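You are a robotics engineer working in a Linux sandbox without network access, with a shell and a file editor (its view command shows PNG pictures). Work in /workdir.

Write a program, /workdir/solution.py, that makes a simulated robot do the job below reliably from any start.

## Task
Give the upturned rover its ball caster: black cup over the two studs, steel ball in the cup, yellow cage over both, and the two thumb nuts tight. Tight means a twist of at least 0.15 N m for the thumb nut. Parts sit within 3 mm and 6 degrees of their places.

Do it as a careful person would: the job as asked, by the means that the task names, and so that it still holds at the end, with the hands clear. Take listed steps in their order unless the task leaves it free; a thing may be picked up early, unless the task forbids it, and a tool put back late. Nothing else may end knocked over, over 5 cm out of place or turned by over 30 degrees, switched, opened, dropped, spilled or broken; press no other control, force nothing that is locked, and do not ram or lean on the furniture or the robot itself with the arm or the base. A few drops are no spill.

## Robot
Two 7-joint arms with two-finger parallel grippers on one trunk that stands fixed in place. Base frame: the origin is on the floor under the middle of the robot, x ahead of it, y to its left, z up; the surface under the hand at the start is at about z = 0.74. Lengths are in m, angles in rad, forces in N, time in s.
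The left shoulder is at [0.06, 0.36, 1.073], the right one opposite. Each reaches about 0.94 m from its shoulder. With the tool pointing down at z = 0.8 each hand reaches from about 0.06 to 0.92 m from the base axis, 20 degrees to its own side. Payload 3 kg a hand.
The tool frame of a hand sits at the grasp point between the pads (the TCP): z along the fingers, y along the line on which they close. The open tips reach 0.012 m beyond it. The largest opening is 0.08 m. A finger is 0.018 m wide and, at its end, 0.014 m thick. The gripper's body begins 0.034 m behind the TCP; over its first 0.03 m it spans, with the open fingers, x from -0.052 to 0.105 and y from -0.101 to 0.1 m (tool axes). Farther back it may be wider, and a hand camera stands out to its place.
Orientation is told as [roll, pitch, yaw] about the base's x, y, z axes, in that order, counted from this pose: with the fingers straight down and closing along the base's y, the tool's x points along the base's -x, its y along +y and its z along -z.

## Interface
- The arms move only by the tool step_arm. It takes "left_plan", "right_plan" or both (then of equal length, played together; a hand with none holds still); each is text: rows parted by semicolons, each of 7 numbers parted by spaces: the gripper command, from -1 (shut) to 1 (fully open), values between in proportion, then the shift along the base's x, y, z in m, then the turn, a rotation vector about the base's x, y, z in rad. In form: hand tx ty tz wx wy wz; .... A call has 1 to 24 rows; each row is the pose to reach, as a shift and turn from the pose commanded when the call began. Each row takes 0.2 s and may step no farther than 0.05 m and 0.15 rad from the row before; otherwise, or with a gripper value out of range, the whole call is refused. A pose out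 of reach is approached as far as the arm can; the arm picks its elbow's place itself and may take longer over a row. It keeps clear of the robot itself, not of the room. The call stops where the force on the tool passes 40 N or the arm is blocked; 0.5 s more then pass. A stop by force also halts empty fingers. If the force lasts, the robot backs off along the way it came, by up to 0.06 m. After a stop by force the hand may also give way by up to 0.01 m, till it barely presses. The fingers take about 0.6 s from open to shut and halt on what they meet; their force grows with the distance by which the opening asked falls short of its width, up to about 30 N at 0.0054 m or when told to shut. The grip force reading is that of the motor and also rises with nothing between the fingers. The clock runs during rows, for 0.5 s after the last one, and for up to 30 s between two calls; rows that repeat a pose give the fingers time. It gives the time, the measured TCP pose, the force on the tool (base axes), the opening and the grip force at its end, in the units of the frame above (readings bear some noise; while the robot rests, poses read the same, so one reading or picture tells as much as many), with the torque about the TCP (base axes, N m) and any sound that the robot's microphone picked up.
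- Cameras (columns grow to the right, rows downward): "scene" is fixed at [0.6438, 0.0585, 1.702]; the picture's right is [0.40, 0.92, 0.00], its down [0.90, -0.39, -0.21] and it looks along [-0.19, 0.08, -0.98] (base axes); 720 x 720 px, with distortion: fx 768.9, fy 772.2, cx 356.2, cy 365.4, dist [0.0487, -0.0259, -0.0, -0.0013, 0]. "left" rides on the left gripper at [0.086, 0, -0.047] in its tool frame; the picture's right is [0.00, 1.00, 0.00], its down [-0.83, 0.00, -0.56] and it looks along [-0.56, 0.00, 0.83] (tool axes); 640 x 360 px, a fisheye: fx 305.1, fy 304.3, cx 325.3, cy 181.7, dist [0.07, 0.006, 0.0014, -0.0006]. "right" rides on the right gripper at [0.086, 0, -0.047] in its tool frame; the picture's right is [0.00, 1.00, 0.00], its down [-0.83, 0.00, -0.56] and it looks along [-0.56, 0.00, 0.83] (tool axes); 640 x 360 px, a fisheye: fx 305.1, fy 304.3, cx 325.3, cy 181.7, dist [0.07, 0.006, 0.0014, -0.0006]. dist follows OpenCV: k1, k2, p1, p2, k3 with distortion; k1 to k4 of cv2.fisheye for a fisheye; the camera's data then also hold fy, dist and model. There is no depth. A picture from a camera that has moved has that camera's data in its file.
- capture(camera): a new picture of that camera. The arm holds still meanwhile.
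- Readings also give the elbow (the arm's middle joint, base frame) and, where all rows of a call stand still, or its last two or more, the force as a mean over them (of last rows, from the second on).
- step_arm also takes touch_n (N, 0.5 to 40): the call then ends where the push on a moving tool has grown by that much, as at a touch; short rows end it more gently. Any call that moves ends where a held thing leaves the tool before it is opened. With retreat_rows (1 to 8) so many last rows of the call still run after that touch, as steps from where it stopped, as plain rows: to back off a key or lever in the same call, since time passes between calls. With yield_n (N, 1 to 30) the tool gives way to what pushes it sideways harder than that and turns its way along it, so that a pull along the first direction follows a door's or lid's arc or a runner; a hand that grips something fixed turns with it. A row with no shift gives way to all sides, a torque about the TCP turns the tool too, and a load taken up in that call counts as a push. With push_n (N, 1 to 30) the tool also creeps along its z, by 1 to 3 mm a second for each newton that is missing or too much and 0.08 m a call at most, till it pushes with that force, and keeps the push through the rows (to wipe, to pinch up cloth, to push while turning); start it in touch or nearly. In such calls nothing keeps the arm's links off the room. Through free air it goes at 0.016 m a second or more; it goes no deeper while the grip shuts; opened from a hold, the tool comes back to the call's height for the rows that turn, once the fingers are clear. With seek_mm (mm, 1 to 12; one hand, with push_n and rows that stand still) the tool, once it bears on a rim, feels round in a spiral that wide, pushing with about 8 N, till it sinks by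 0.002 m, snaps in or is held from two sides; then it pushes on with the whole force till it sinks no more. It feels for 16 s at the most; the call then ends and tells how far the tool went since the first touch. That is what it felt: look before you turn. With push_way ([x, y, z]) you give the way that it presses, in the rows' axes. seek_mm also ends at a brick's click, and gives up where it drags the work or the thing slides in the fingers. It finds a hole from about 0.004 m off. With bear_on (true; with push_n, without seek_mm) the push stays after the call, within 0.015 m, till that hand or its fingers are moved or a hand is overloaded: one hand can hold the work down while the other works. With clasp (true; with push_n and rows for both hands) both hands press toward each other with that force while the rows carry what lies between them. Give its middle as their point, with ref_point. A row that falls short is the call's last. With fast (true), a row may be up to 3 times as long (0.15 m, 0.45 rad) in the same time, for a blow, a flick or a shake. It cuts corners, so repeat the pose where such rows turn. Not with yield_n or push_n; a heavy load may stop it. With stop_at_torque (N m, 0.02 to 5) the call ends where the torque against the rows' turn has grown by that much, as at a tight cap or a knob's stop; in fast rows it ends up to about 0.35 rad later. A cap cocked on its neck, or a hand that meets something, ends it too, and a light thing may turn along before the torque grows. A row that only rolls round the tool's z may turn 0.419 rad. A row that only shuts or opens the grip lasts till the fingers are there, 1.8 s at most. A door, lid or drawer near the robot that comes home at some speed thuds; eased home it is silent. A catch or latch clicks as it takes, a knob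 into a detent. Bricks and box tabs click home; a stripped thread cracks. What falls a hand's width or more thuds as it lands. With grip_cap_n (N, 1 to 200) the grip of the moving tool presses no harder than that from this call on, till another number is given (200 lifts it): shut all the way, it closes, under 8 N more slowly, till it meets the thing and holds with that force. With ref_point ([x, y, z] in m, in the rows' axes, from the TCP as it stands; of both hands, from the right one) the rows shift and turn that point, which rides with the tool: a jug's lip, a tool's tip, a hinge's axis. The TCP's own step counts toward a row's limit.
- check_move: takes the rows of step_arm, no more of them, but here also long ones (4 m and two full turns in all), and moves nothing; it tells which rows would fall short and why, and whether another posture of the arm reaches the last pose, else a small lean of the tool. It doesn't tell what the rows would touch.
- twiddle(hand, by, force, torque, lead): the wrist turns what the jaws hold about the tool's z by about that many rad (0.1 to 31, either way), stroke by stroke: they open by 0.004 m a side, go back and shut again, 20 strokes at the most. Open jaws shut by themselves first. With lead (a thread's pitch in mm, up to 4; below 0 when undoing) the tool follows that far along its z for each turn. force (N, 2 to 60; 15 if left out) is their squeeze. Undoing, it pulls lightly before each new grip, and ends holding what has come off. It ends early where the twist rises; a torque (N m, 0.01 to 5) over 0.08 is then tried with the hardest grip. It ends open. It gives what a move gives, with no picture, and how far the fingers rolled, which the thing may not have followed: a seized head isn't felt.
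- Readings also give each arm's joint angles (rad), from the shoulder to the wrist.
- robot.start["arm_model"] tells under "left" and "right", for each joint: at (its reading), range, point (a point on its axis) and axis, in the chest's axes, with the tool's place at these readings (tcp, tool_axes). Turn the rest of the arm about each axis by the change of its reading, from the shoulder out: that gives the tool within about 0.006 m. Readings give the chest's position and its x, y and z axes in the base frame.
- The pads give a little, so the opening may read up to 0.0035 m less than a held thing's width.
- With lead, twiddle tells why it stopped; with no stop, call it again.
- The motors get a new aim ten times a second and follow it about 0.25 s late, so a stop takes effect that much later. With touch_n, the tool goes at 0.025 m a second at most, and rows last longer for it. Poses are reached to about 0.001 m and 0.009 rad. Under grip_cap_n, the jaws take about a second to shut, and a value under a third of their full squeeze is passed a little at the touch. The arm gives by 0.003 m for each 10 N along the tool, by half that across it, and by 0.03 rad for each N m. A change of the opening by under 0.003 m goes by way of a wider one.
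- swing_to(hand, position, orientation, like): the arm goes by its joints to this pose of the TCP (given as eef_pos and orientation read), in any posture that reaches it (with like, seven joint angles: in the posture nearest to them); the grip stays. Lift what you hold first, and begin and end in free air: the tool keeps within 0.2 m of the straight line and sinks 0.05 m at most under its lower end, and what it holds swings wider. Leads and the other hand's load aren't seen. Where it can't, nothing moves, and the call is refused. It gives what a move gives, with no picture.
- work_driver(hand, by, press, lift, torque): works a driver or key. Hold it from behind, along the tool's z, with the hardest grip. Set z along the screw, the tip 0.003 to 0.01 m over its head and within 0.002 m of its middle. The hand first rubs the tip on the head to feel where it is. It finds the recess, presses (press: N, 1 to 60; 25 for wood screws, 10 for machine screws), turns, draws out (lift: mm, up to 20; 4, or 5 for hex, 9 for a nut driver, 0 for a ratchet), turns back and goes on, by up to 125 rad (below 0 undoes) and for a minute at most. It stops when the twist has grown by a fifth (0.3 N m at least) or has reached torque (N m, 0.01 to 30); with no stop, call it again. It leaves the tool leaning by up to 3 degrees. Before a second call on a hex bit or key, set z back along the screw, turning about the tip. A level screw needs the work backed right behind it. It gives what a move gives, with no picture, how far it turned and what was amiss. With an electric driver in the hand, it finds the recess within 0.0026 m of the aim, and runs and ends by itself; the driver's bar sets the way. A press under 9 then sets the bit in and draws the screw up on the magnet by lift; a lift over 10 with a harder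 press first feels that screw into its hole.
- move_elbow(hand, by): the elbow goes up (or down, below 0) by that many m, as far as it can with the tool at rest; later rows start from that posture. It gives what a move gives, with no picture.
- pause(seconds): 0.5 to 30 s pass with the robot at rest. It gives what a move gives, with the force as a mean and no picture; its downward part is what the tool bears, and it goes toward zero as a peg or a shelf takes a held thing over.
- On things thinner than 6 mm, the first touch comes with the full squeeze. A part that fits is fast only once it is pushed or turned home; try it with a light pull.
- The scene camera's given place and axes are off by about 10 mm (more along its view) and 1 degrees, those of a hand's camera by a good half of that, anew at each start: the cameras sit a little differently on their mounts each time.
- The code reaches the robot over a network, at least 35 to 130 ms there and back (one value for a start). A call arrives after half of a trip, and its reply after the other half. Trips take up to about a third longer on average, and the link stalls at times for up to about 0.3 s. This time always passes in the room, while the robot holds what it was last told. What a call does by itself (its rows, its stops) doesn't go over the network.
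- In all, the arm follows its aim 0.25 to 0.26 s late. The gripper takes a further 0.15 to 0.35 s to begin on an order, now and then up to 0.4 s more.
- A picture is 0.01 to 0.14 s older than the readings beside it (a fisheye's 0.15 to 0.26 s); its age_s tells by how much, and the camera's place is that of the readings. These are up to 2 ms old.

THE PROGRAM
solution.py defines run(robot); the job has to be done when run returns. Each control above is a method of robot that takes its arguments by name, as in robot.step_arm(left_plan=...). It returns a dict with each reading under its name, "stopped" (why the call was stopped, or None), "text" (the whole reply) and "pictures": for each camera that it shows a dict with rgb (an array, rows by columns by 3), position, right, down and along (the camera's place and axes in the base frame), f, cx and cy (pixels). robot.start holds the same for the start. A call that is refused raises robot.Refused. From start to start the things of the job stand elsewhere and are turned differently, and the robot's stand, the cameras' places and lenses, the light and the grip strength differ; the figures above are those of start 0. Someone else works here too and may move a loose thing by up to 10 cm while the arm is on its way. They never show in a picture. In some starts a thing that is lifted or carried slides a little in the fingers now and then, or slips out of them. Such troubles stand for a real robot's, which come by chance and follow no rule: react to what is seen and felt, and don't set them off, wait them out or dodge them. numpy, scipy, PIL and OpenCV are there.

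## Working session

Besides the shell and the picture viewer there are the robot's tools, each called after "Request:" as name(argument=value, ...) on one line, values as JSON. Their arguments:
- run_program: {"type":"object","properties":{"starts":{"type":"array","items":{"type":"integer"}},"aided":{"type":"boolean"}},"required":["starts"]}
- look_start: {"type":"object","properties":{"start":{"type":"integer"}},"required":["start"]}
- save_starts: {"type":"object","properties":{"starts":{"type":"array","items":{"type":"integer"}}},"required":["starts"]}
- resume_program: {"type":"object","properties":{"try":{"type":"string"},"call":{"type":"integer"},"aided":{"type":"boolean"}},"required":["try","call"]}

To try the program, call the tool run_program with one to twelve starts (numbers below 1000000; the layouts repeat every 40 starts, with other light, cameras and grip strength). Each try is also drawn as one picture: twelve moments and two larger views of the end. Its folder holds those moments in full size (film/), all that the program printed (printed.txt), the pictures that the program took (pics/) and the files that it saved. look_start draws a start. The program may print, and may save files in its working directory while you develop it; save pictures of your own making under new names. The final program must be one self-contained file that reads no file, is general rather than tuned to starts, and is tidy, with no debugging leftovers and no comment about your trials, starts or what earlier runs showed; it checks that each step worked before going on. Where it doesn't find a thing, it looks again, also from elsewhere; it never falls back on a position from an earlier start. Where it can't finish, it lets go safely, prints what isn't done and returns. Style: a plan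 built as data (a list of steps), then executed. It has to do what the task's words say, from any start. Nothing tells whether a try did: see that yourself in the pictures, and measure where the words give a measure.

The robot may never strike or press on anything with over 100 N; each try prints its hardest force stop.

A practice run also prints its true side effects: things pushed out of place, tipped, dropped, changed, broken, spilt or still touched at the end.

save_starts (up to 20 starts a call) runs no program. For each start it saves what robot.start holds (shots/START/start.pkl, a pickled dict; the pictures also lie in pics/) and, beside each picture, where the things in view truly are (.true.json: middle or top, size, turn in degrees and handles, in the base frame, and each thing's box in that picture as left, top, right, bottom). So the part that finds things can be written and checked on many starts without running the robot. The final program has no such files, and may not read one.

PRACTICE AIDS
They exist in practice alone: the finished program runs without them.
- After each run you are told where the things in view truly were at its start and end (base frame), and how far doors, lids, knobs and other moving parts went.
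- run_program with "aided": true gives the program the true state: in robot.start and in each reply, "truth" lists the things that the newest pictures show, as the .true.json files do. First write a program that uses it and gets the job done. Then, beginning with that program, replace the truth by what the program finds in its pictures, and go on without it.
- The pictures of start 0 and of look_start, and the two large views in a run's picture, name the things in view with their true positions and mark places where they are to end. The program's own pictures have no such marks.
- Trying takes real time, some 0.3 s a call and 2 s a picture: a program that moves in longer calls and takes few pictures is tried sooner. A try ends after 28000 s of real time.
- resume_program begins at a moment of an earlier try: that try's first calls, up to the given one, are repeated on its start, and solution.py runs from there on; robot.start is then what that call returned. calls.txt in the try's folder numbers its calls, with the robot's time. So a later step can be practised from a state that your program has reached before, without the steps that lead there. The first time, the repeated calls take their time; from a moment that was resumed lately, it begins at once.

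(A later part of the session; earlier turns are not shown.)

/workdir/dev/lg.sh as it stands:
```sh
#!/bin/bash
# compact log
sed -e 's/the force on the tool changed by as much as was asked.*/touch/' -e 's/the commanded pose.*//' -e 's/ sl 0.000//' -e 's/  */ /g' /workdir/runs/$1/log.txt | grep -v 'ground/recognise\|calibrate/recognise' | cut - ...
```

Request:
run_program(starts=[165,166,167,168,169,170,171,172,173,174,175,176])

```text
start 165: the program ran to its end; ended at 871 s after 493 calls; force stops 0; side effects: none; picture: runs/044_start165/film.png
truly, at the start (base frame, m): upturned rover middle [0.668, -0.159, 0.787], turned 85.0 degrees; caster cup middle [0.688, 0.25, 0.757], turned -90.0 degrees; steel ball middle [0.691, 0.014, 0.753], turned -169.0 degrees; caster cage middle [0.598, 0.25, 0.763], turned -90.0 degrees; thumb nut middle [0.76, 0.236, 0.746], turned 138.0 degrees; thumb nut middle [0.52, 0.314, 0.746], turned -19.0 degrees; caster parts board middle [0.64, 0.21, 0.745], turned -90.0 degrees; memory stick middle [0.784, 0.384, 0.744], turned -70.0 degrees; fifteen-hole beam middle [0.828, 0.284, 0.749], turned -88.0 degrees; eleven-hole beam middle [0.856, 0.29, 0.749], turned -91.0 degrees; main mouse middle [0.666, 0.574, 0.761], turned -48.0 degrees; programming lead plug middle [0.782, 0.619, 0.968], turned -90.0 degrees; forty-tooth gear middle [0.83, 0.129, 0.747], turned -126.0 degrees; beams tray middle [0.87, 0.29, 0.76], turned -90.0 degrees; main mouse second button middle [0.696, 0.581, 0.767], slid to -0.0 (shut 0.0, open 0.001); tower power button middle [0.791, 0.58, 0.854], slid to -0.0 (shut 0.0, open 0.002)
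truly, at the end (base frame, m): upturned rover middle [0.667, -0.164, 0.787], turned 83.0 degrees; caster cup middle [0.723, -0.17, 0.802], turned 83.0 degrees; steel ball middle [0.723, -0.17, 0.822], turned 139.0 degrees; caster cage middle [0.723, -0.17, 0.814], turned 83.0 degrees; thumb nut middle [0.716, -0.222, 0.808], turned 96.0 degrees; thumb nut middle [0.729, -0.119, 0.808], turned -69.0 degrees
truly, parts that move: main mouse second button slides from 0 (shut) to 1 (open) mm: -0 at the start, -0 to -0 on the way, -0 at the end; tower power button slides from 0 (shut) to 2 (open) mm: -0 at the start, -0 to -0 on the way, -0 at the end; generator crank turns from 0 (shut) to 360 (open) degrees: -0 at the start, -0 to -0 on the way, -0 at the end; main mouse wheel turns from 0 (shut) to 360 (open) degrees: -0 at the start, -0 to -0 on the way, -0 at the end; main mouse main button slides from 0 (shut) to 1 (open) mm: -0 at the start, -0 to -0 on the way, -0 at the end
  the cage is not where it was
  the first nut holds against 0.32 N m, -0.1 mm above the cage
  the nut slipped out
  the second nut holds against 0.25 N m, 0.2 mm above the cage
The caster is fitted and both nuts are tight.

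start 166: the program ran to its end; ended at 810 s after 462 calls; force stops 0; side effects: none; picture: runs/044_start166/film.png
truly, at the start (base frame, m): upturned rover middle [0.807, -0.08, 0.787], turned 8.0 degrees; caster cup middle [0.836, 0.307, 0.757], turned -91.0 degrees; steel ball middle [0.744, 0.073, 0.753], turned 114.0 degrees; caster cage middle [0.746, 0.309, 0.763], turned -91.0 degrees; thumb nut middle [0.915, 0.297, 0.746], turned -133.0 degrees; thumb nut middle [0.734, 0.206, 0.751], turned 18.0 degrees; caster parts board middle [0.787, 0.268, 0.745], turned -91.0 degrees; eject button middle [0.941, 0.571, 1.014], slid to -0.0 (shut 0.0, open 0.002); memory stick middle [0.934, 0.434, 0.744], turned -70.0 degrees
truly, at the end (base frame, m): upturned rover middle [0.796, -0.087, 0.787], turned 6.0 degrees; caster cup middle [0.802, -0.143, 0.802], turned 6.0 degrees; steel ball middle [0.802, -0.143, 0.822], turned 151.0 degrees; caster cage middle [0.803, -0.144, 0.814], turned 6.0 degrees; thumb nut middle [0.854, -0.137, 0.808], turned 153.0 degrees; thumb nut middle [0.751, -0.149, 0.808], turned 48.0 degrees
truly, parts that move: eject button slides from 0 (shut) to 2 (open) mm: -0 at the start, -0 to -0 on the way, -0 at the end; main mouse second button slides from 0 (shut) to 1 (open) mm: -0 at the start, -0 to -0 on the way, -0 at the end; main mouse wheel turns from 0 (shut) to 360 (open) degrees: -0 at the start, -0 to -0 on the way, -0 at the end; main mouse main button slides from 0 (shut) to 1 (open) mm: -0 at the start, -0 to -0 on the way, -0 at the end; tower power button slides from 0 (shut) to 2 (open) mm: -0 at the start, -0 to -0 on the way, -0 at the end; top drawer slides from 0 (shut) to 380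 (open) mm: 0 at the start, 0 to 0 on the way, 0 at the end
  the first nut holds against 0.40 N m, -0.1 mm above the cage
  the nut is not where it was
  the second nut holds against 0.26 N m, 0.3 mm above the cage
The caster is fitted and both nuts are tight.

start 167: the program ran to its end; ended at 609 s after 366 calls; force stops 0; side effects: none; picture: runs/044_start167/film.png
truly, at the start (base frame, m): upturned rover middle [0.73, -0.039, 0.787], turned -92.0 degrees; caster cup middle [0.694, 0.36, 0.757], turned 113.0 degrees; steel ball middle [0.689, 0.227, 0.758], turned 87.0 degrees; caster cage middle [0.617, 0.314, 0.763], turned -84.0 degrees; thumb nut middle [0.656, 0.092, 0.746], turned 98.0 degrees; thumb nut middle [0.591, 0.07, 0.746], turned 169.0 degrees; caster parts board middle [0.682, 0.301, 0.745], turned -83.0 degrees; memory stick middle [0.834, 0.434, 0.744], turned -70.0 degrees
truly, at the end (base frame, m): upturned rover middle [0.73, -0.037, 0.787], turned -94.0 degrees; caster cup middle [0.674, -0.033, 0.802], turned 86.0 degrees; steel ball middle [0.674, -0.033, 0.822], turned 86.0 degrees; caster cage middle [0.674, -0.033, 0.814], turned -94.0 degrees; thumb nut middle [0.678, 0.019, 0.808], turned 75.0 degrees; thumb nut middle [0.67, -0.084, 0.808], turned 114.0 degrees
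truly, parts that move: main mouse second button slides from 0 (shut) to 1 (open) mm: -0 at the start, -0 to -0 on the way, -0 at the end; main mouse wheel turns from 0 (shut) to 360 (open) degrees: -0 at the start, -0 to -0 on the way, -0 at the end; main mouse main button slides from 0 (shut) to 1 (open) mm: -0 at the start, -0 to -0 on the way, -0 at the end; tower power button slides from 0 (shut) to 2 (open) mm: -0 at the start, -0 to -0 on the way, -0 at the end
  the first nut holds against 0.23 N m, -0.0 mm above the cage
  the second nut holds against 0.23 N m, -0.0 mm above the cage
The caster is fitted and both nuts are tight.

start 168: the program ran to its end; ended at 659 s after 369 calls; force stops 0; side effects: none; picture: runs/044_start168/film.png
truly, at the start (base frame, m): upturned rover middle [0.662, -0.184, 0.787], turned 109.0 degrees; caster cup middle [0.668, 0.194, 0.757], turned -101.0 degrees; steel ball middle [0.758, 0.139, 0.753], turned 58.0 degrees; caster cage middle [0.598, 0.2, 0.763], turned -90.0 degrees; thumb nut middle [0.528, 0.224, 0.746], turned 151.0 degrees; thumb nut middle [0.757, -0.02, 0.746], turned -92.0 degrees; caster parts board middle [0.64, 0.16, 0.745], turned -90.0 degrees; programming lead plug middle [0.782, 0.569, 0.968], turned -90.0 degrees; disc tray middle [0.858, 0.532, 1.036], slid to 0.0 (shut 0.0, open 0.14); memory stick middle [0.784, 0.334, 0.744], turned -70.0 degrees; tower power button middle [0.791, 0.53, 0.854], slid to -0.0 (shut 0.0, open 0.002); fifteen-hole beam middle [0.828, 0.234, 0.749], turned -88.0 degrees; main mouse middle [0.666, 0.524, 0.761], turned -48.0 degrees; main mouse second button middle [0.696, 0.531, 0.767], slid to -0.0 (shut 0.0, open 0.001); eleven-hole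 beam middle [0.856, 0.24, 0.749], turned -91.0 degrees; main mouse wheel middle [0.687, 0.543, 0.767], turned to -0.0 degrees (shut 0.0, open 360.0)
truly, at the end (base frame, m): upturned rover middle [0.66, -0.185, 0.787], turned 110.0 degrees; caster cup middle [0.713, -0.165, 0.802], turned -69.0 degrees; steel ball middle [0.713, -0.165, 0.822], turned 53.0 degrees; caster cage middle [0.713, -0.165, 0.814], turned 111.0 degrees; thumb nut middle [0.695, -0.117, 0.808], turned 56.0 degrees; thumb nut middle [0.731, -0.214, 0.808], turned -18.0 degrees; main mouse middle [0.666, 0.524, 0.761], turned -48.0 degrees; hard mouse pad middle [0.637, 0.543, 0.741], turned -87.0 degrees
truly, parts that move: disc tray slides from 0 (shut) to 140 (open) mm: 0 at the start, 0 to 0 on the way, 0 at the end; tower power button slides from 0 (shut) to 2 (open) mm: -0 at the start, -0 to -0 on the way, -0 at the end; main mouse second button slides from 0 (shut) to 1 (open) mm: -0 at the start, -0 to -0 on the way, -0 at the end; main mouse wheel turns from 0 (shut) to 360 (open) degrees: -0 at the start, -0 to -0 on the way, -0 at the end; main mouse main button slides from 0 (shut) to 1 (open) mm: -0 at the start, -0 to -0 on the way, -0 at the end
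  the hand touched something beside the nut; choosing another grasp
  the first nut holds against 0.30 N m, 0.1 mm above the cage
  the second nut holds against 0.26 N m, -0.1 mm above the cage
The caster is fitted and both nuts are tight.

start 169: the program ran to its end; ended at 745 s after 434 calls; force stops 0; side effects: none; picture: runs/044_start169/film.png
truly, at the start (base frame, m): upturned rover middle [0.745, -0.165, 0.787], turned 45.0 degrees; caster cup middle [0.774, 0.16, 0.757], turned 99.0 degrees; steel ball middle [0.695, 0.004, 0.753], turned -171.0 degrees; caster cage middle [0.698, 0.2, 0.763], turned -90.0 degrees; thumb nut middle [0.874, 0.146, 0.746], turned -75.0 degrees; thumb nut middle [0.614, 0.097, 0.746], turned 71.0 degrees; caster parts board middle [0.74, 0.16, 0.745], turned -90.0 degrees; eject button middle [0.891, 0.471, 1.014], slid to -0.0 (shut 0.0, open 0.002); memory stick middle [0.884, 0.334, 0.744], turned -70.0 degrees; fifteen-hole beam middle [0.928, 0.234, 0.749], turned -88.0 degrees; programming lead plug middle [0.882, 0.569, 0.968], turned -90.0 degrees; eleven-hole beam middle [0.956, 0.239, 0.749], turned -91.0 degrees; disc tray middle [0.958, 0.532, 1.036], slid to 0.0 (shut 0.0, open 0.14); main mouse middle [0.766, 0.524, 0.761], turned -48.0 degrees; tower power button middle [0.891, 0.53, 0.854], slid to -0.0 (shut 0.0, open 0.002); forty-tooth gear middle [0.93, 0.079, 0.747], turned -126.0 degrees
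truly, at the end (base frame, m): upturned rover middle [0.74, -0.169, 0.787], turned 41.0 degrees; caster cup middle [0.777, -0.211, 0.802], turned -138.0 degrees; steel ball middle [0.777, -0.211, 0.822], turned -131.0 degrees; caster cage middle [0.777, -0.211, 0.814], turned -138.0 degrees; thumb nut middle [0.737, -0.245, 0.808], turned -38.0 degrees; thumb nut middle [0.816, -0.177, 0.808], turned 92.0 degrees
truly, parts that move: eject button slides from 0 (shut) to 2 (open) mm: -0 at the start, -0 to -0 on the way, -0 at the end; disc tray slides from 0 (shut) to 140 (open) mm: 0 at the start, 0 to 0 on the way, 0 at the end; tower power button slides from 0 (shut) to 2 (open) mm: -0 at the start, -0 to -0 on the way, -0 at the end; main mouse second button slides from 0 (shut) to 1 (open) mm: -0 at the start, -0 to -0 on the way, -0 at the end; main mouse wheel turns from 0 (shut) to 360 (open) degrees: -0 at the start, -0 to -0 on the way, -0 at the end; main mouse main button slides from 0 (shut) to 1 (open) mm: -0 at the start, -0 to -0 on the way, -0 at the end
  the cup is not where it was
  the first nut holds against 0.26 N m, 0.0 mm above the cage
  the second nut holds against 0.35 N m, 0.0 mm above the cage
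The caster is fitted and both nuts are tight.

start 170: the program ran to its end; ended at 647 s after 376 calls; force stops 0; side effects: none; picture: runs/044_start170/film.png
truly, at the start (base frame, m): upturned rover middle [0.69, -0.197, 0.787], turned 92.0 degrees; caster cup middle [0.688, 0.159, 0.757], turned -90.0 degrees; steel ball middle [0.543, -0.055, 0.753], turned 116.0 degrees; caster cage middle [0.598, 0.158, 0.763], turned -90.0 degrees; thumb nut middle [0.547, -0.187, 0.746], turned -111.0 degrees; thumb nut middle [0.65, -0.058, 0.746], turned 118.0 degrees; caster parts board middle [0.64, 0.119, 0.745], turned -90.0 degrees
truly, at the end (base frame, m): upturned rover middle [0.689, -0.198, 0.787], turned 91.0 degrees; caster cup middle [0.745, -0.198, 0.802], turned -90.0 degrees; steel ball middle [0.745, -0.198, 0.822], turned -154.0 degrees; caster cage middle [0.744, -0.198, 0.814], turned -90.0 degrees; thumb nut middle [0.745, -0.249, 0.808], turned -41.0 degrees; thumb nut middle [0.744, -0.145, 0.808], turned -177.0 degrees; hard mouse pad middle [0.637, 0.493, 0.741], turned -87.0 degrees; main mouse middle [0.666, 0.474, 0.761], turned -48.0 degrees; main mouse second button middle [0.696, 0.481, 0.767], slid to -0.0 (shut 0.0, open 0.001)
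truly, parts that move: eject button slides from 0 (shut) to 2 (open) mm: -0 at the start, -0 to -0 on the way, -0 at the end; main mouse main button slides from 0 (shut) to 1 (open) mm: -0 at the start, -0 to -0 on the way, -0 at the end; main mouse second button slides from 0 (shut) to 1 (open) mm: -0 at the start, -0 to -0 on the way, -0 at the end; main mouse wheel turns from 0 (shut) to 360 (open) degrees: -0 at the start, -0 to -0 on the way, -0 at the end; tower power button slides from 0 (shut) to 2 (open) mm: -0 at the start, -0 to -0 on the way, -0 at the end
  the first nut holds against 0.27 N m, 0.0 mm above the cage
  the second nut holds against 0.31 N m, 0.0 mm above the cage
The caster is fitted and both nuts are tight.

start 171: the program ran to its end; ended at 641 s after 355 calls; force stops 0; side effects: none; picture: runs/044_start171/film.png
truly, at the start (base frame, m): upturned rover middle [0.65, -0.131, 0.787], turned -52.0 degrees; caster cup middle [0.688, 0.2, 0.757], turned -90.0 degrees; steel ball middle [0.766, 0.265, 0.753], turned -70.0 degrees; caster cage middle [0.622, 0.162, 0.763], turned 85.0 degrees; thumb nut middle [0.522, 0.12, 0.746], turned -148.0 degrees; thumb nut middle [0.775, 0.166, 0.746], turned 7.0 degrees; eject button middle [0.791, 0.471, 1.014], slid to -0.0 (shut 0.0, open 0.002); caster parts board middle [0.64, 0.16, 0.745], turned -90.0 degrees; memory stick middle [0.784, 0.334, 0.744], turned -70.0 degrees; disc tray middle [0.858, 0.532, 1.036], slid to 0.0 (shut 0.0, open 0.14); fifteen-hole beam middle [0.828, 0.234, 0.749], turned -88.0 degrees; programming lead plug middle [0.782, 0.569, 0.968], turned -90.0 degrees; eleven-hole beam middle [0.856, 0.24, 0.749], turned -91.0 degrees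; tower power button middle [0.791, 0.53, 0.854], slid to -0.0 (shut 0.0, open 0.002); beams tray middle [0.87, 0.24, 0.76], turned -90.0 degrees; thirteen-hole beam middle [0.884, 0.249, 0.749], turned -91.0 degrees
truly, at the end (base frame, m): upturned rover middle [0.65, -0.133, 0.787], turned -51.0 degrees; caster cup middle [0.606, -0.169, 0.802], turned -51.0 degrees; steel ball middle [0.606, -0.169, 0.822], turned 14.0 degrees; caster cage middle [0.606, -0.168, 0.814], turned -51.0 degrees; thumb nut middle [0.573, -0.128, 0.808], turned 180.0 degrees; thumb nut middle [0.639, -0.208, 0.808], turned 0.0 degrees; main mouse middle [0.666, 0.524, 0.761], turned -48.0 degrees; hard mouse pad middle [0.637, 0.543, 0.741], turned -87.0 degrees; main mouse main button middle [0.676, 0.553, 0.767], slid to -0.0 (shut 0.0, open 0.001)
truly, parts that move: eject button slides from 0 (shut) to 2 (open) mm: -0 at the start, -0 to -0 on the way, -0 at the end; disc tray slides from 0 (shut) to 140 (open) mm: 0 at the start, 0 to 0 on the way, 0 at the end; tower power button slides from 0 (shut) to 2 (open) mm: -0 at the start, -0 to -0 on the way, -0 at the end; main mouse second button slides from 0 (shut) to 1 (open) mm: -0 at the start, -0 to -0 on the way, -0 at the end; main mouse wheel turns from 0 (shut) to 360 (open) degrees: -0 at the start, -0 to -0 on the way, -0 at the end; main mouse main button slides from 0 (shut) to 1 (open) mm: -0 at the start, -0 to -0 on the way, -0 at the end
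  the first nut holds against 0.28 N m, 0.0 mm above the cage
  the second nut holds against 0.28 N m, -0.1 mm above the cage
The caster is fitted and both nuts are tight.

start 172: the program ran to its end; ended at 905 s after 496 calls; force stops 0; side effects: none; picture: runs/044_start172/film.png
truly, at the start (base frame, m): upturned rover middle [0.834, -0.15, 0.787], turned 98.0 degrees; caster cup middle [0.859, 0.225, 0.757], turned -85.0 degrees; steel ball middle [0.729, 0.137, 0.762], turned 15.0 degrees; caster cage middle [0.77, 0.217, 0.763], turned -85.0 degrees; thumb nut middle [0.809, 0.124, 0.751], turned 31.0 degrees; thumb nut middle [0.796, 0.006, 0.746], turned -21.0 degrees; caster parts board middle [0.815, 0.181, 0.745], turned -85.0 degrees
truly, at the end (base frame, m): upturned rover middle [0.824, -0.156, 0.787], turned 96.0 degrees; caster cup middle [0.88, -0.15, 0.802], turned -84.0 degrees; steel ball middle [0.88, -0.15, 0.822], turned -20.0 degrees; caster cage middle [0.88, -0.15, 0.814], turned -84.0 degrees; thumb nut middle [0.875, -0.099, 0.808], turned 72.0 degrees; thumb nut middle [0.885, -0.203, 0.808], turned -34.0 degrees
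truly, parts that move: eject button slides from 0 (shut) to 2 (open) mm: -0 at the start, -0 to -0 on the way, -0 at the end; main mouse second button slides from 0 (shut) to 1 (open) mm: -0 at the start, -0 to -0 on the way, -0 at the end; main mouse wheel turns from 0 (shut) to 360 (open) degrees: -0 at the start, -0 to -0 on the way, -0 at the end; top drawer slides from 0 (shut) to 380 (open) mm: 0 at the start, 0 to 0 on the way, 0 at the end; generator crank turns from 0 (shut) to 360 (open) degrees: -0 at the start, -0 to -0 on the way, -0 at the end; generator pinion turns from 0 (shut) to 360 (open) degrees: 0 at the start, 0 to 0 on the way, 0 at the end; kitchen scale tare button slides from 0 (shut) to 2 (open) mm: -0 at the start, -0 to -0 on the way, -0 at the end
  the cup is not where it was
  the first nut holds against 0.25 N m, -0.0 mm above the cage
  the second nut holds against 0.37 N m, 0.2 mm above the cage
The caster is fitted and both nuts are tight.

start 173: the program ran to its end; ended at 700 s after 398 calls; force stops 0; side effects: none; picture: runs/044_start173/film.png
truly, at the start (base frame, m): upturned rover middle [0.725, -0.155, 0.787], turned -92.0 degrees; caster cup middle [0.783, 0.108, 0.757], turned -96.0 degrees; steel ball middle [0.787, 0.031, 0.758], turned 130.0 degrees; caster cage middle [0.694, 0.142, 0.763], turned -90.0 degrees; thumb nut middle [0.688, -0.005, 0.751], turned -118.0 degrees; thumb nut middle [0.606, 0.082, 0.746], turned -153.0 degrees; caster parts board middle [0.736, 0.102, 0.745], turned -90.0 degrees
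truly, at the end (base frame, m): upturned rover middle [0.724, -0.154, 0.787], turned -93.0 degrees; caster cup middle [0.668, -0.153, 0.802], turned -93.0 degrees; steel ball middle [0.668, -0.153, 0.822], turned -174.0 degrees; caster cage middle [0.668, -0.153, 0.814], turned -93.0 degrees; thumb nut middle [0.67, -0.1, 0.808], turned -143.0 degrees; thumb nut middle [0.666, -0.204, 0.808], turned -58.0 degrees
truly, parts that move: main mouse second button slides from 0 (shut) to 1 (open) mm: -0 at the start, -0 to -0 on the way, -0 at the end
  the cup is not where it was
  the first nut holds against 0.31 N m, -0.1 mm above the cage
  the second nut holds against 0.32 N m, 0.0 mm above the cage
The caster is fitted and both nuts are tight.

start 174: the program ran to its end; ended at 829 s after 505 calls; force stops 0; side effects: none; picture: runs/044_start174/film.png
truly, at the start (base frame, m): upturned rover middle [0.793, -0.176, 0.787], turned 4.0 degrees; caster cup middle [0.838, 0.25, 0.757], turned -90.0 degrees; steel ball middle [0.736, -0.019, 0.753], turned -38.0 degrees; caster cage middle [0.757, 0.241, 0.763], turned -90.0 degrees; thumb nut middle [0.854, -0.047, 0.746], turned 48.0 degrees; thumb nut middle [0.668, 0.041, 0.746], turned 36.0 degrees; caster parts board middle [0.79, 0.21, 0.745], turned -90.0 degrees
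truly, at the end (base frame, m): upturned rover middle [0.785, -0.183, 0.787], turned 1.0 degrees; caster cup middle [0.787, -0.239, 0.802], turned -179.0 degrees; steel ball middle [0.787, -0.239, 0.822], turned -22.0 degrees; caster cage middle [0.787, -0.24, 0.814], turned 1.0 degrees; thumb nut middle [0.735, -0.24, 0.808], turned -91.0 degrees; thumb nut middle [0.838, -0.238, 0.808], turned 12.0 degrees
truly, parts that move: generator crank turns from 0 (shut) to 360 (open) degrees: -0 at the start, -0 to -0 on the way, -0 at the end; top drawer slides from 0 (shut) to 380 (open) mm: 0 at the start, 0 to 0 on the way, 0 at the end; main mouse second button slides from 0 (shut) to 1 (open) mm: -0 at the start, -0 to -0 on the way, -0 at the end; main mouse wheel turns from 0 (shut) to 360 (open) degrees: -0 at the start, -0 to -0 on the way, -0 at the end; main mouse main button slides from 0 (shut) to 1 (open) mm: -0 at the start, -0 to -0 on the way, -0 at the end
  the cage is not where it was
  the first nut holds against 0.34 N m, 0.0 mm above the cage
  the second nut holds against 0.38 N m, 0.1 mm above the cage
The caster is fitted and both nuts are tight.

start 175: the program ran to its end; ended at 661 s after 368 calls; force stops 0; side effects: none; picture: runs/044_start175/film.png
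truly, at the start (base frame, m): upturned rover middle [0.635, -0.131, 0.787], turned 135.0 degrees; caster cup middle [0.688, 0.2, 0.757], turned -90.0 degrees; steel ball middle [0.755, 0.256, 0.753], turned -10.0 degrees; caster cage middle [0.612, 0.147, 0.763], turned -85.0 degrees; thumb nut middle [0.773, 0.209, 0.746], turned -171.0 degrees; thumb nut middle [0.523, 0.155, 0.746], turned 54.0 degrees; eject button middle [0.791, 0.471, 1.014], slid to -0.0 (shut 0.0, open 0.002); disc tray middle [0.858, 0.532, 1.036], slid to 0.0 (shut 0.0, open 0.14); caster parts board middle [0.64, 0.16, 0.745], turned -90.0 degrees; tower power button middle [0.791, 0.53, 0.854], slid to -0.0 (shut 0.0, open 0.002); main mouse middle [0.666, 0.524, 0.761], turned -48.0 degrees; model wheel middle [0.844, -0.2, 0.755], turned -58.0 degrees; main mouse second button middle [0.696, 0.531, 0.767], slid to -0.0 (shut 0.0, open 0.001); main mouse wheel middle [0.687, 0.543, 0.767], turned to -0.0 degrees (shut 0.0, open 360.0); main mouse main button middle [0.676, 0.553, 0.767], slid to -0.0 (shut 0.0, open 0.001); thirty-six-tooth gear middle [0.83, -0.039, 0.747], turned -78.0 degrees
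truly, at the end (base frame, m): upturned rover middle [0.634, -0.127, 0.787], turned 137.0 degrees; caster cup middle [0.673, -0.087, 0.802], turned 137.0 degrees; steel ball middle [0.673, -0.087, 0.822], turned -128.0 degrees; caster cage middle [0.673, -0.087, 0.814], turned 137.0 degrees; thumb nut middle [0.71, -0.122, 0.808], turned -128.0 degrees; thumb nut middle [0.635, -0.051, 0.808], turned 3.0 degrees; main mouse middle [0.666, 0.524, 0.761], turned -48.0 degrees; hard mouse pad middle [0.637, 0.543, 0.741], turned -87.0 degrees
truly, parts that move: eject button slides from 0 (shut) to 2 (open) mm: -0 at the start, -0 to -0 on the way, -0 at the end; disc tray slides from 0 (shut) to 140 (open) mm: 0 at the start, 0 to 0 on the way, 0 at the end; tower power button slides from 0 (shut) to 2 (open) mm: -0 at the start, -0 to -0 on the way, -0 at the end; main mouse second button slides from 0 (shut) to 1 (open) mm: -0 at the start, -0 to -0 on the way, -0 at the end; main mouse wheel turns from 0 (shut) to 360 (open) degrees: -0 at the start, -0 to -0 on the way, -0 at the end; main mouse main button slides from 0 (shut) to 1 (open) mm: -0 at the start, -0 to -0 on the way, -0 at the end
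  the cup is not where it was
  the first nut holds against 0.27 N m, 0.0 mm above the cage
  the second nut holds against 0.25 N m, -0.2 mm above the cage
The caster is fitted and both nuts are tight.

start 176: the program ran to its end; ended at 719 s after 405 calls; force stops 0; side effects: none; picture: runs/044_start176/film.png
truly, at the start (base frame, m): upturned rover middle [0.632, -0.167, 0.787], turned 100.0 degrees; caster cup middle [0.755, 0.224, 0.752], turned 87.0 degrees; steel ball middle [0.504, 0.207, 0.753], turned -43.0 degrees; caster cage middle [0.651, 0.233, 0.763], turned 4.0 degrees; thumb nut middle [0.588, -0.013, 0.746], turned 121.0 degrees; thumb nut middle [0.652, -0.006, 0.746], turned -101.0 degrees; caster parts board middle [0.64, 0.21, 0.745], turned -90.0 degrees; nine-hole beam middle [0.81, -0.31, 0.745], turned -28.0 degrees
truly, at the end (base frame, m): upturned rover middle [0.632, -0.168, 0.787], turned 101.0 degrees; caster cup middle [0.687, -0.156, 0.802], turned 101.0 degrees; steel ball middle [0.687, -0.156, 0.822], turned 29.0 degrees; caster cage middle [0.686, -0.157, 0.814], turned 101.0 degrees; thumb nut middle [0.697, -0.208, 0.808], turned -96.0 degrees; thumb nut middle [0.677, -0.106, 0.808], turned -9.0 degrees
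truly, parts that move: generator crank turns from 0 (shut) to 360 (open) degrees: -0 at the start, -0 to -0 on the way, -0 at the end; main mouse second button slides from 0 (shut) to 1 (open) mm: -0 at the start, -0 to -0 on the way, -0 at the end; main mouse wheel turns from 0 (shut) to 360 (open) degrees: -0 at the start, -0 to -0 on the way, -0 at the end
  the cup does not come to rest on the table
  the first nut holds against 0.25 N m, 0.0 mm above the cage
  the second nut holds against 0.40 N m, 0.0 mm above the cage
The caster is fitted and both nuts are tight.
```

```bash
cd /workdir && dev/lg.sh 044_start176 170 | head -60; echo ------; dev/lg.sh 044_start165 170 | head -90
```

```text
== #0 t=0
find the rover and the parts
 fit take_up/calibrate rover ['011r', '015r', '020r', '023r', '028r'] sup 0.80 at [ 0.6856 -0.1556 0.79 ] yaw 1.756 moved [-4.8 -2.6 -0. ] mount [ 0.0035 0.0014 -0.0088 0
 fit recognise/recognise rover ['031r'] sup 0.87 at [ 0.6858 -0.1557 0.79 ] yaw 1.755 moved [-2.9 0.8 0. ]
== #21 t=31.4
put the cup over the studs
 fit take_up/calibrate cage ['038l', '042l', '046l', '049l', '053l'] sup 1.00 at [0.6521 0.2325 0.7446] yaw 0.060 moved [ 7.1 -1. 2.1] mount [-0.0006 0.0012 0.0098 -0.002
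 fit recognise/recognise cup ['056l'] sup 0.53 at [0.7529 0.2236 0.7412] yaw 1.568 moved [-1.5 0.6 -1.3]
 fit recognise/recognise nut ['056l'] sup 0.93 at [ 0.6533 -0.0067 0.7395] yaw 0.000 moved [-0.2 -3.6 -3. ]
 grasp #40 cup left cost 5.7 crowd 0.0 yaw -0.26 lean 0.00 direct False
 fit recognise/recognise cage ['059l'] sup 0.99 at [0.6527 0.2332 0.7424] yaw 0.062 moved [-0.1 0.3 -0.1]
 fit recognise/recognise nut ['059l'] sup 0.73 at [ 0.5884 -0.0129 0.7415] yaw -0.000 moved [ 0.1 0.3 -1. ]
 fit recognise/recognise nut ['059l'] sup 0.74 at [ 0.653 -0.0061 0.7412] yaw 0.000 moved [ 0.3 -0.1 -1.3]
 set down at [0.6494 0.1428 0.7625]
 fit fetch/pick cup ['056l', '067l'] sup 0.78 at [0.756 0.2235 0.7399] yaw 1.512 moved [ 3.1 -0.1 -1.4]
 #55 t=81.3 ["stopped in row 19 (left hand): touch
 fit measure_grip/fit_in_hand cup ['084l'] sup 0.87 at [0.6496 0.1441 0.86 ] yaw 0.517 sl 0.011 moved [ 1.1 0.6 -0.4]
 #60 t=88.5 ["stopped in row 19 (left hand): touch
 fit measure_grip/fit_in_hand cup ['091l'] sup 0.86 at [0.6498 0.1424 0.8603] yaw 0.517 sl 0.014 moved [-0.2 0.2 0.1]
 the cup does not come to rest on the table
 #69 t=102.5 ["stopped in row 9 (left hand): touch
 fit recognise/recognise cup ['108l'] sup 0.49 at [0.7528 0.2224 0.7416] yaw 1.568 moved [-1. 0.7 -0.9]
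 fit recognise/recognise rover ['115r'] sup 0.89 at [ 0.6857 -0.1557 0.79 ] yaw 1.755 moved [-2.5 0.5 0. ]
 fit recognise/recognise cup ['124l'] sup 0.51 at [0.7527 0.2223 0.7413] yaw 1.568 moved [-1.4 0.5 -1.2]
 fit recognise/recognise nut ['124l'] sup 0.92 at [ 0.6532 -0.0065 0.7395] yaw 0.000 moved [-0.3 -3.5 -3. ]
 grasp #84 cup left cost 5.7 crowd 0.0 yaw -0.26 lean 0.00 direct False
 fit recognise/recognise nut ['127l'] sup 0.71 at [ 0.5884 -0.0132 0.7413] yaw -0.000 moved [ 0.2 0.2 -1.2]
 fit recognise/recognise nut ['127l'] sup 0.72 at [ 0.6528 -0.006 0.7416] yaw 0.000 moved [ 0.2 0. -0.9]
 set down at [ 0.6353 -0.1651 0.81 ]
 fit fetch/pick cup ['124l', '135l'] sup 0.77 at [0.7559 0.222 0.7397] yaw 1.512 moved [ 3.2 -0.3 -1.6]
 #100 t=151.1 ["stopped in row 9 (left hand): touch
 fit recognise/recognise cup ['163r'] sup 0.78 at [ 0.6332 -0.163 0.7897] yaw 1.756 moved [ 2.6 1.5 -0.3]
 fit tilted/fit_propped cup ['163r'] sup 0.54 at [ 0.6351 -0.1742 0.7904] yaw 1.601 sl 0.689 moved [ 4.4 -9.7 0.4]
 fit tilted/fit_on_edge cup ['163r'] sup 0.00 at [ 0.6467 -0.1645 0.8107] yaw -1.414 sl 1.571 moved [16. 0. 20.7]
 fit fetch/rover_in rover ['163r'] sup 0.88 at [ 0.6857 -0.1555 0.79 ] yaw 1.755 moved [0. 0.2 0. ]
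 fit recognise/recognise nut ['163r'] sup 0.78 at [ 0.5863 -0.0125 0.7409] yaw -0.000 moved [ 0.1 0.3 -1.6]
 fit recognise/recognise nut ['163r'] sup 0.79 at [ 0.6505 -0.0053 0.7413] yaw 0.000 moved [ 0.2 0.1 -1.2]
 grasp #106 cup right cost 0.2 crowd 0.0 yaw 1.76 lean -0.00 direct True
 fit fetch/pick cup ['163r', '172r'] sup 0.61 at [ 0.6327 -0.1631 0.7899] yaw 1.752 moved [-0.5 -0. 0.2]
 fit measure_grip/fit_in_hand cup ['181r'] sup 0.81 at [ 0.6837 -0.1563 0.8597] yaw 1.755 sl 0.011 moved [-0.8 -0.2 0.1]
 fit trim_rover/rover_in rover ['181r'] sup 0.76 at [ 0.687 -0.1559 0.79 ] yaw 1.753 moved [ 1.3 -0.2 -0. ]
 #122 t=189.1 ["stopped in row 17 (right hand): touch
 fit trim_rover/rover_in rover ['192r'] sup 0.72 at [ 0.6867 -0.156 0.79 ] yaw 1.754 moved [-0.3 -0.1 -0. ]
 fit install/shows_in_place cup ['192r'] sup 0.78 at [ 0.6874 -0.1558 0.7902] yaw 1.755 sl 0.003 moved [0.7 0.2 0.2]
== #126 t=192.2
put the ball in the cup
 fit recognise/recognise nut ['196r'] sup 0.95 at [ 0.6527 -0.0044 0.7403] yaw 0.000 moved [ 2.3 -1.5 -2.2]
 grasp #129 ball right cost 0.2 crowd 0.0 yaw 2.09 lean -0.00 direct True
 ball ['196r', '204r'] sup 0.68 at [0.5034 0.2079 0.7405] moved [ 0.6 0.6 -2. ] err []
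 fit trim_rover/rover_in rover ['215r'] sup 0.91 at [ 0.6872 -0.156 0.79 ] yaw 1.756 moved [ 0.5 -0. -0. ]
 #145 t=221.7 ["stopped in row 11 (right hand): touch
 fit trim_rover/rover_in rover ['224r'] sup 0.80 at [ 0.687 -0.156 0.79 ] yaw 1.756 moved [-0.2 0. -0. ]
== #149 t=224.8
put the cage over both
 fit recognise/recognise rover ['232r'] sup 0.86 at [ 0.6856 -0.1552 0.79 ] yaw 1.755 moved [-2.1 1. -0. ]
 fit recognise/recognise cage ['242r'] sup 0.97 at [0.6503 0.1667 0.7425] yaw 0.259 moved [ 0.6 -0.2 0. ]
 grasp #158 cage right cost 1.3 crowd 0.0 yaw 0.26 lean -0.00 direct True
 fit fetch/pick cage ['242r', '250r'] sup 0.84 at [0.6498 0.1664 0.7453] yaw 0.260 moved [-0.5 -0.3 2.7]
 fit measure_grip/fit_in_hand cage ['262r'] sup 0.96 at [ 0.6836 -0.1529 0.8558] yaw 1.756 sl 0.012 moved [-1.4 1.1 -0.7]
 fit trim_rover/rover_in rover ['262r'] sup 0.76 at [ 0.6869 -0.1559 0.79 ] yaw 1.753 moved [ 1.3 -0.7 -0. ]
------
== #0 t=0
find the rover and the parts
 fit take_up/calibrate rover ['011r', '016r', '020r', '024r', '029r'] sup 0.73 at [ 0.7215 -0.1642 0.79 ] yaw 1.486 moved [-5.7 7.1 0. ] mount [ 0.0027 0.0059 0.0023 0.00
 fit recognise/recognise rover ['032r'] sup 0.88 at [ 0.7217 -0.1643 0.79 ] yaw 1.486 moved [-2.6 -1.2 0. ]
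== #21 t=32.7
put the cup over the studs
 fit take_up/calibrate cage ['040l', '044l', '048l', '052l', '056l'] sup 0.78 at [0.5978 0.2504 0.745 ] yaw 1.571 moved [-5.5 7.8 2.5] mount [ 0.0048 -0.003 -0.0073 0.004
 fit recognise/recognise cup ['059l'] sup 0.85 at [0.688 0.25 0.7449] yaw 1.571 moved [-0.2 0.3 2.4]
 fit recognise/recognise cage ['059l'] sup 0.99 at [0.5974 0.2503 0.7446] yaw 1.569 moved [0.1 0.3 2.1]
 fit recognise/recognise nut ['059l'] sup 0.62 at [0.7602 0.2366 0.7409] yaw -0.000 moved [ 0.3 -0.1 -1.6]
 grasp #40 cup left cost 4.1 crowd 0.0 yaw -1.57 lean -0.00 direct False
 fit recognise/recognise cage ['063l'] sup 0.95 at [0.5983 0.2506 0.743 ] yaw 1.571 moved [0.1 0.2 0.5]
 fit recognise/recognise nut ['063l'] sup 0.71 at [0.52 0.3131 0.7418] yaw -0.000 moved [-0.2 0.2 -0.7]
 set down at [0.5835 0.0127 0.7625]
 fit fetch/pick cup ['059l', '072l'] sup 0.82 at [0.6876 0.2507 0.7459] yaw 1.570 moved [-0.4 0.7 1. ]
 #57 t=90.4 ["stopped in row 10 (left hand): touch
 fit recognise/recognise cup ['101r'] sup 0.93 at [0.5843 0.0114 0.7405] yaw 2.620 moved [ 0.5 1.3 -2. ]
 fit fetch/rover_in rover ['101r'] sup 0.73 at [ 0.7222 -0.1633 0.79 ] yaw 1.488 moved [ 0.5 1. -0. ]
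 grasp #63 cup right cost 1.9 crowd 1.7 yaw -0.52 lean 0.00 direct True
 fit fetch/pick cup ['101r', '110r'] sup 0.86 at [0.5847 0.0115 0.7403] yaw 2.619 moved [ 0.4 0.1 -0.2]
 fit measure_grip/fit_in_hand cup ['123r'] sup 0.86 at [ 0.7212 -0.1644 0.858 ] yaw -1.774 sl 0.006 moved [-0.9 -0.8 -2.4]
 fit trim_rover/rover_in rover ['123r'] sup 0.82 at [ 0.7227 -0.1645 0.79 ] yaw 1.486 moved [ 0.9 -0.3 -0. ]
 fit measure_grip/fit_in_hand cup ['125r'] sup 0.82 at [ 0.7223 -0.1643 0.8572] yaw -1.658 sl 0.003 moved [-0.1 -0.1 0.1]
 fit trim_rover/rover_in rover ['125r'] sup 0.78 at [ 0.7227 -0.1647 0.79 ] yaw 1.487 moved [ 0. -0.2 -0. ]
 #82 t=133.2 ["stopped in row 17 (right hand): touch
 fit trim_rover/rover_in rover ['136r'] sup 0.85 at [ 0.7226 -0.1648 0.79 ] yaw 1.486 moved [-0.1 -0.1 -0. ]
 fit install/shows_in_place cup ['136r'] sup 0.68 at [ 0.723 -0.1645 0.7898] yaw 1.488 sl 0.007 moved [ 0.4 0.2 -0.2]
== #86 t=136.5
put the ball in the cup
 fit fetch/rover_in rover ['140r'] sup 0.77 at [ 0.722 -0.1639 0.79 ] yaw 1.489 moved [-0.6 0.8 -0. ]
 fit recognise/recognise cage ['140r'] sup 0.82 at [0.5966 0.2489 0.7443] yaw 1.570 moved [-1.6 -0.5 1.8]
 grasp #89 ball right cost 0.9 crowd 0.5 yaw -2.36 lean -0.00 direct True
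 ball ['140r', '152r'] sup 0.82 at [0.6905 0.0132 0.74 ] moved [ 1. -0.7 -2.5] err []
 fit trim_rover/rover_in rover ['163r'] sup 0.94 at [ 0.7227 -0.1645 0.79 ] yaw 1.487 moved [0.1 0.3 0. ]
 #106 t=170.0 ["stopped in row 10 (right hand): touch
 fit trim_rover/rover_in rover ['173r'] sup 0.92 at [ 0.7229 -0.1646 0.79 ] yaw 1.487 moved [ 0.2 -0.1 0. ]
== #110 t=173.5
put the cage over both
 fit recognise/recognise cage ['178r'] sup 0.96 at [0.5983 0.2497 0.7424] yaw 1.573 moved [ 0.8 0.8 -0.1]
 fit recognise/recognise nut ['178r'] sup 0.87 at [0.5194 0.312 0.7401] yaw -0.000 moved [-0.2 1.6 -2.4]
 fit recognise/recognise nut ['178r'] sup 0.83 at [0.7589 0.2347 0.7402] yaw -0.000 moved [ 3.5 1. -2.3]
 grasp #113 cage left cost 4.1 crowd 0.0 yaw -1.57 lean -0.00 direct False
 fit recognise/recognise nut ['187l'] sup 0.76 at [0.5198 0.3139 0.7411] yaw -0.000 moved [-0.2 0.4 -1.4]
 set down at [0.639 0.1619 0.7655]
 fit fetch/pick cage ['178r', '195l'] sup 0.74 at [0.5976 0.249 0.7446] yaw 1.569 moved [-0.7 -0.7 2.2]
 #131 t=216.1 ["stopped in row 7 (left hand): touch
 fit recognise/recognise cage ['227r'] sup 0.97 at [0.639 0.1601 0.7426] yaw -2.086 moved [-0.1 1.1 0.1]
 fit recognise/recognise nut ['227r'] sup 0.95 at [0.5193 0.3124 0.7397] yaw -0.000 moved [-0.5 4. -2.8]
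 fit recognise/recognise nut ['227r'] sup 0.87 at [0.7587 0.2347 0.7402] yaw -0.000 moved [ 3.2 2.1 -2.3]
 grasp #137 cage right cost 0.3 crowd 0.0 yaw 1.06 lean 0.00 direct True
 fit close_fit/close_fit cage ['234r'] sup 0.06 at [0.6392 0.1575 0.7446] yaw -2.086 moved [ 0.2 -2.6 1.9]
 fit fetch/pick cage ['227r', '234r'] sup 0.06 at [0.6392 0.1575 0.7446] yaw -2.086 moved [ 0.2 -2.6 1.9]
 the cage is not where it was
 fit recognise/recognise cage ['240r'] sup 0.80 at [0.6616 0.222 0.7418] yaw -2.104 moved [ 0.7 2.1 -0.7]
 fit recognise/recognise cage ['243r'] sup 0.95 at [0.6611 0.2211 0.7424] yaw -2.105 moved [ 0.1 1.2 -0.1]
 fit recognise/recognise nut ['243r'] sup 0.91 at [0.5195 0.3122 0.7403] yaw -0.000 moved [-1.6 6. -2.2]
 fit recognise/recognise nut ['243r'] sup 0.88 at [0.7593 0.235 0.7399] yaw -0.000 moved [ 2.9 1.1 -2.6]
 grasp #150 cage left cost 4.0 crowd 0.0 yaw 1.04 lean 0.00 direct False
 fit recognise/recognise nut ['252l'] sup 0.71 at [0.5199 0.3132 0.7417] yaw -0.000 moved [-0.3 -0.1 -0.8]
 set down at [0.6241 0.1709 0.7655]
 fit fetch/pick cage ['243r', '261l'] sup 0.84 at [0.6599 0.2209 0.746 ] yaw -2.110 moved [-1.2 -0.1 3.6]
 #168 t=278.3 ["stopped in row 6 (left hand): touch
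 fit recognise/recognise cage ['292r'] sup 0.95 at [0.6254 0.1716 0.7424] yaw -2.086 moved [ 0.1 1.3 -0.1]
 fit recognise/recognise nut ['292r'] sup 0.99 at [0.5195 0.3125 0.7396] yaw -0.000 moved [-0.1 3. -2.9]
 fit recognise/recognise nut ['292r'] sup 0.92 at [0.7589 0.2346 0.7403] yaw -0.000 moved [ 3.6 2.1 -2.2]
 grasp #175 cage right cost 0.1 crowd 0.0 yaw 1.06 lean 0.00 direct True
 fit fetch/pick cage ['292r', '300r'] sup 0.80 at [0.6245 0.171 0.7452] yaw -2.088 moved [-0.8 -0.6 2.9]
 fit measure_grip/fit_in_hand cage ['311r'] sup 0.95 at [ 0.7213 -0.1648 0.8557] yaw -1.652 sl 0.012 moved [-1.2 -0.1 -0.1]
 fit trim_rover/rover_in rover ['311r'] sup 0.82 at [ 0.7224 -0.1646 0.79 ] yaw 1.486 moved [-0.5 -0. -0. ]
 #193 t=319.0 ["stopped in row 5 (right hand): touch
 fit trim_rover/rover_in rover ['327r'] sup 0.82 at [ 0.7226 -0.1646 0.79 ] yaw 1.485 moved [ 0.2 -0. -0. ]
 fit install/shows_in_place cage ['327r'] sup 0.88 at [ 0.7235 -0.1649 0.7963] yaw 1.485 sl 0.010 moved [ 0.9 -0.3 0.2]
== #200 t=327.8
put the first nut on its stud
 fit recognise/recognise nut ['336l'] sup 0.71 at [0.7602 0.2365 0.7408] yaw -0.000 moved [ 0. -0.1 -1.7]
 grasp #204 nut left cost 4.4 crowd 0.5 yaw -0.26 lean -0.00 direct False
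 set down at [0.6389 0.1299 0.7565]
 fit fetch/pick nut ['336l', '349l'] sup 0.71 at [0.7608 0.2366 0.7396] yaw -0.000 moved [ 0.5 0.1 -1.2]
 #221 t=367.2 ["stopped in row 8 (left hand): touch
 fit recognise/recognise nut ['378r'] sup 0.87 at [0.6386 0.1291 0.7414] yaw -0.259 moved [ 0.2 0.2 -1.1]
 fit recognise/recognise nut ['378r'] sup 0.97 at [0.5193 0.3126 0.7395] yaw -0.000 moved [-0.2 4. -3. ]
 grasp #227 nut right cost 0.3 crowd 0.1 yaw 1.84 lean -0.00 direct True
 fit fetch/pick nut ['378r', '387r'] sup 0.88 at [0.6371 0.1278 0.7454] yaw -0.259 moved [-1.5 -1.3 4.1]
 fit measure_grip/fit_in_hand nut ['399r'] sup 0.60 at [ 0.7154 -0.2192 0.8632] yaw 1.489 sl 0.005 moved [-1.2 0.2 0.4]
 fit trim_rover/rover_in rover ['399r'] sup 0.88 at [ 0.7225 -0.1648 0.79 ] yaw 1.487 moved [-0.1 -0.2 -0. ]
 #250 t=411.4 ["stopped in row 6 (right hand): touch
== #253 t=417.4
tighten the first nut
 fit trim_rover/rover_in rover ['419r'] sup 0.87 at [ 0.7228 -0.1652 0.79 ] yaw 1.484 moved [ 0.2 -0.4 -0. ]
 #318 t=557.6 ['stopped in row 5 (right hand): the torque grew by the amount asked; 
```

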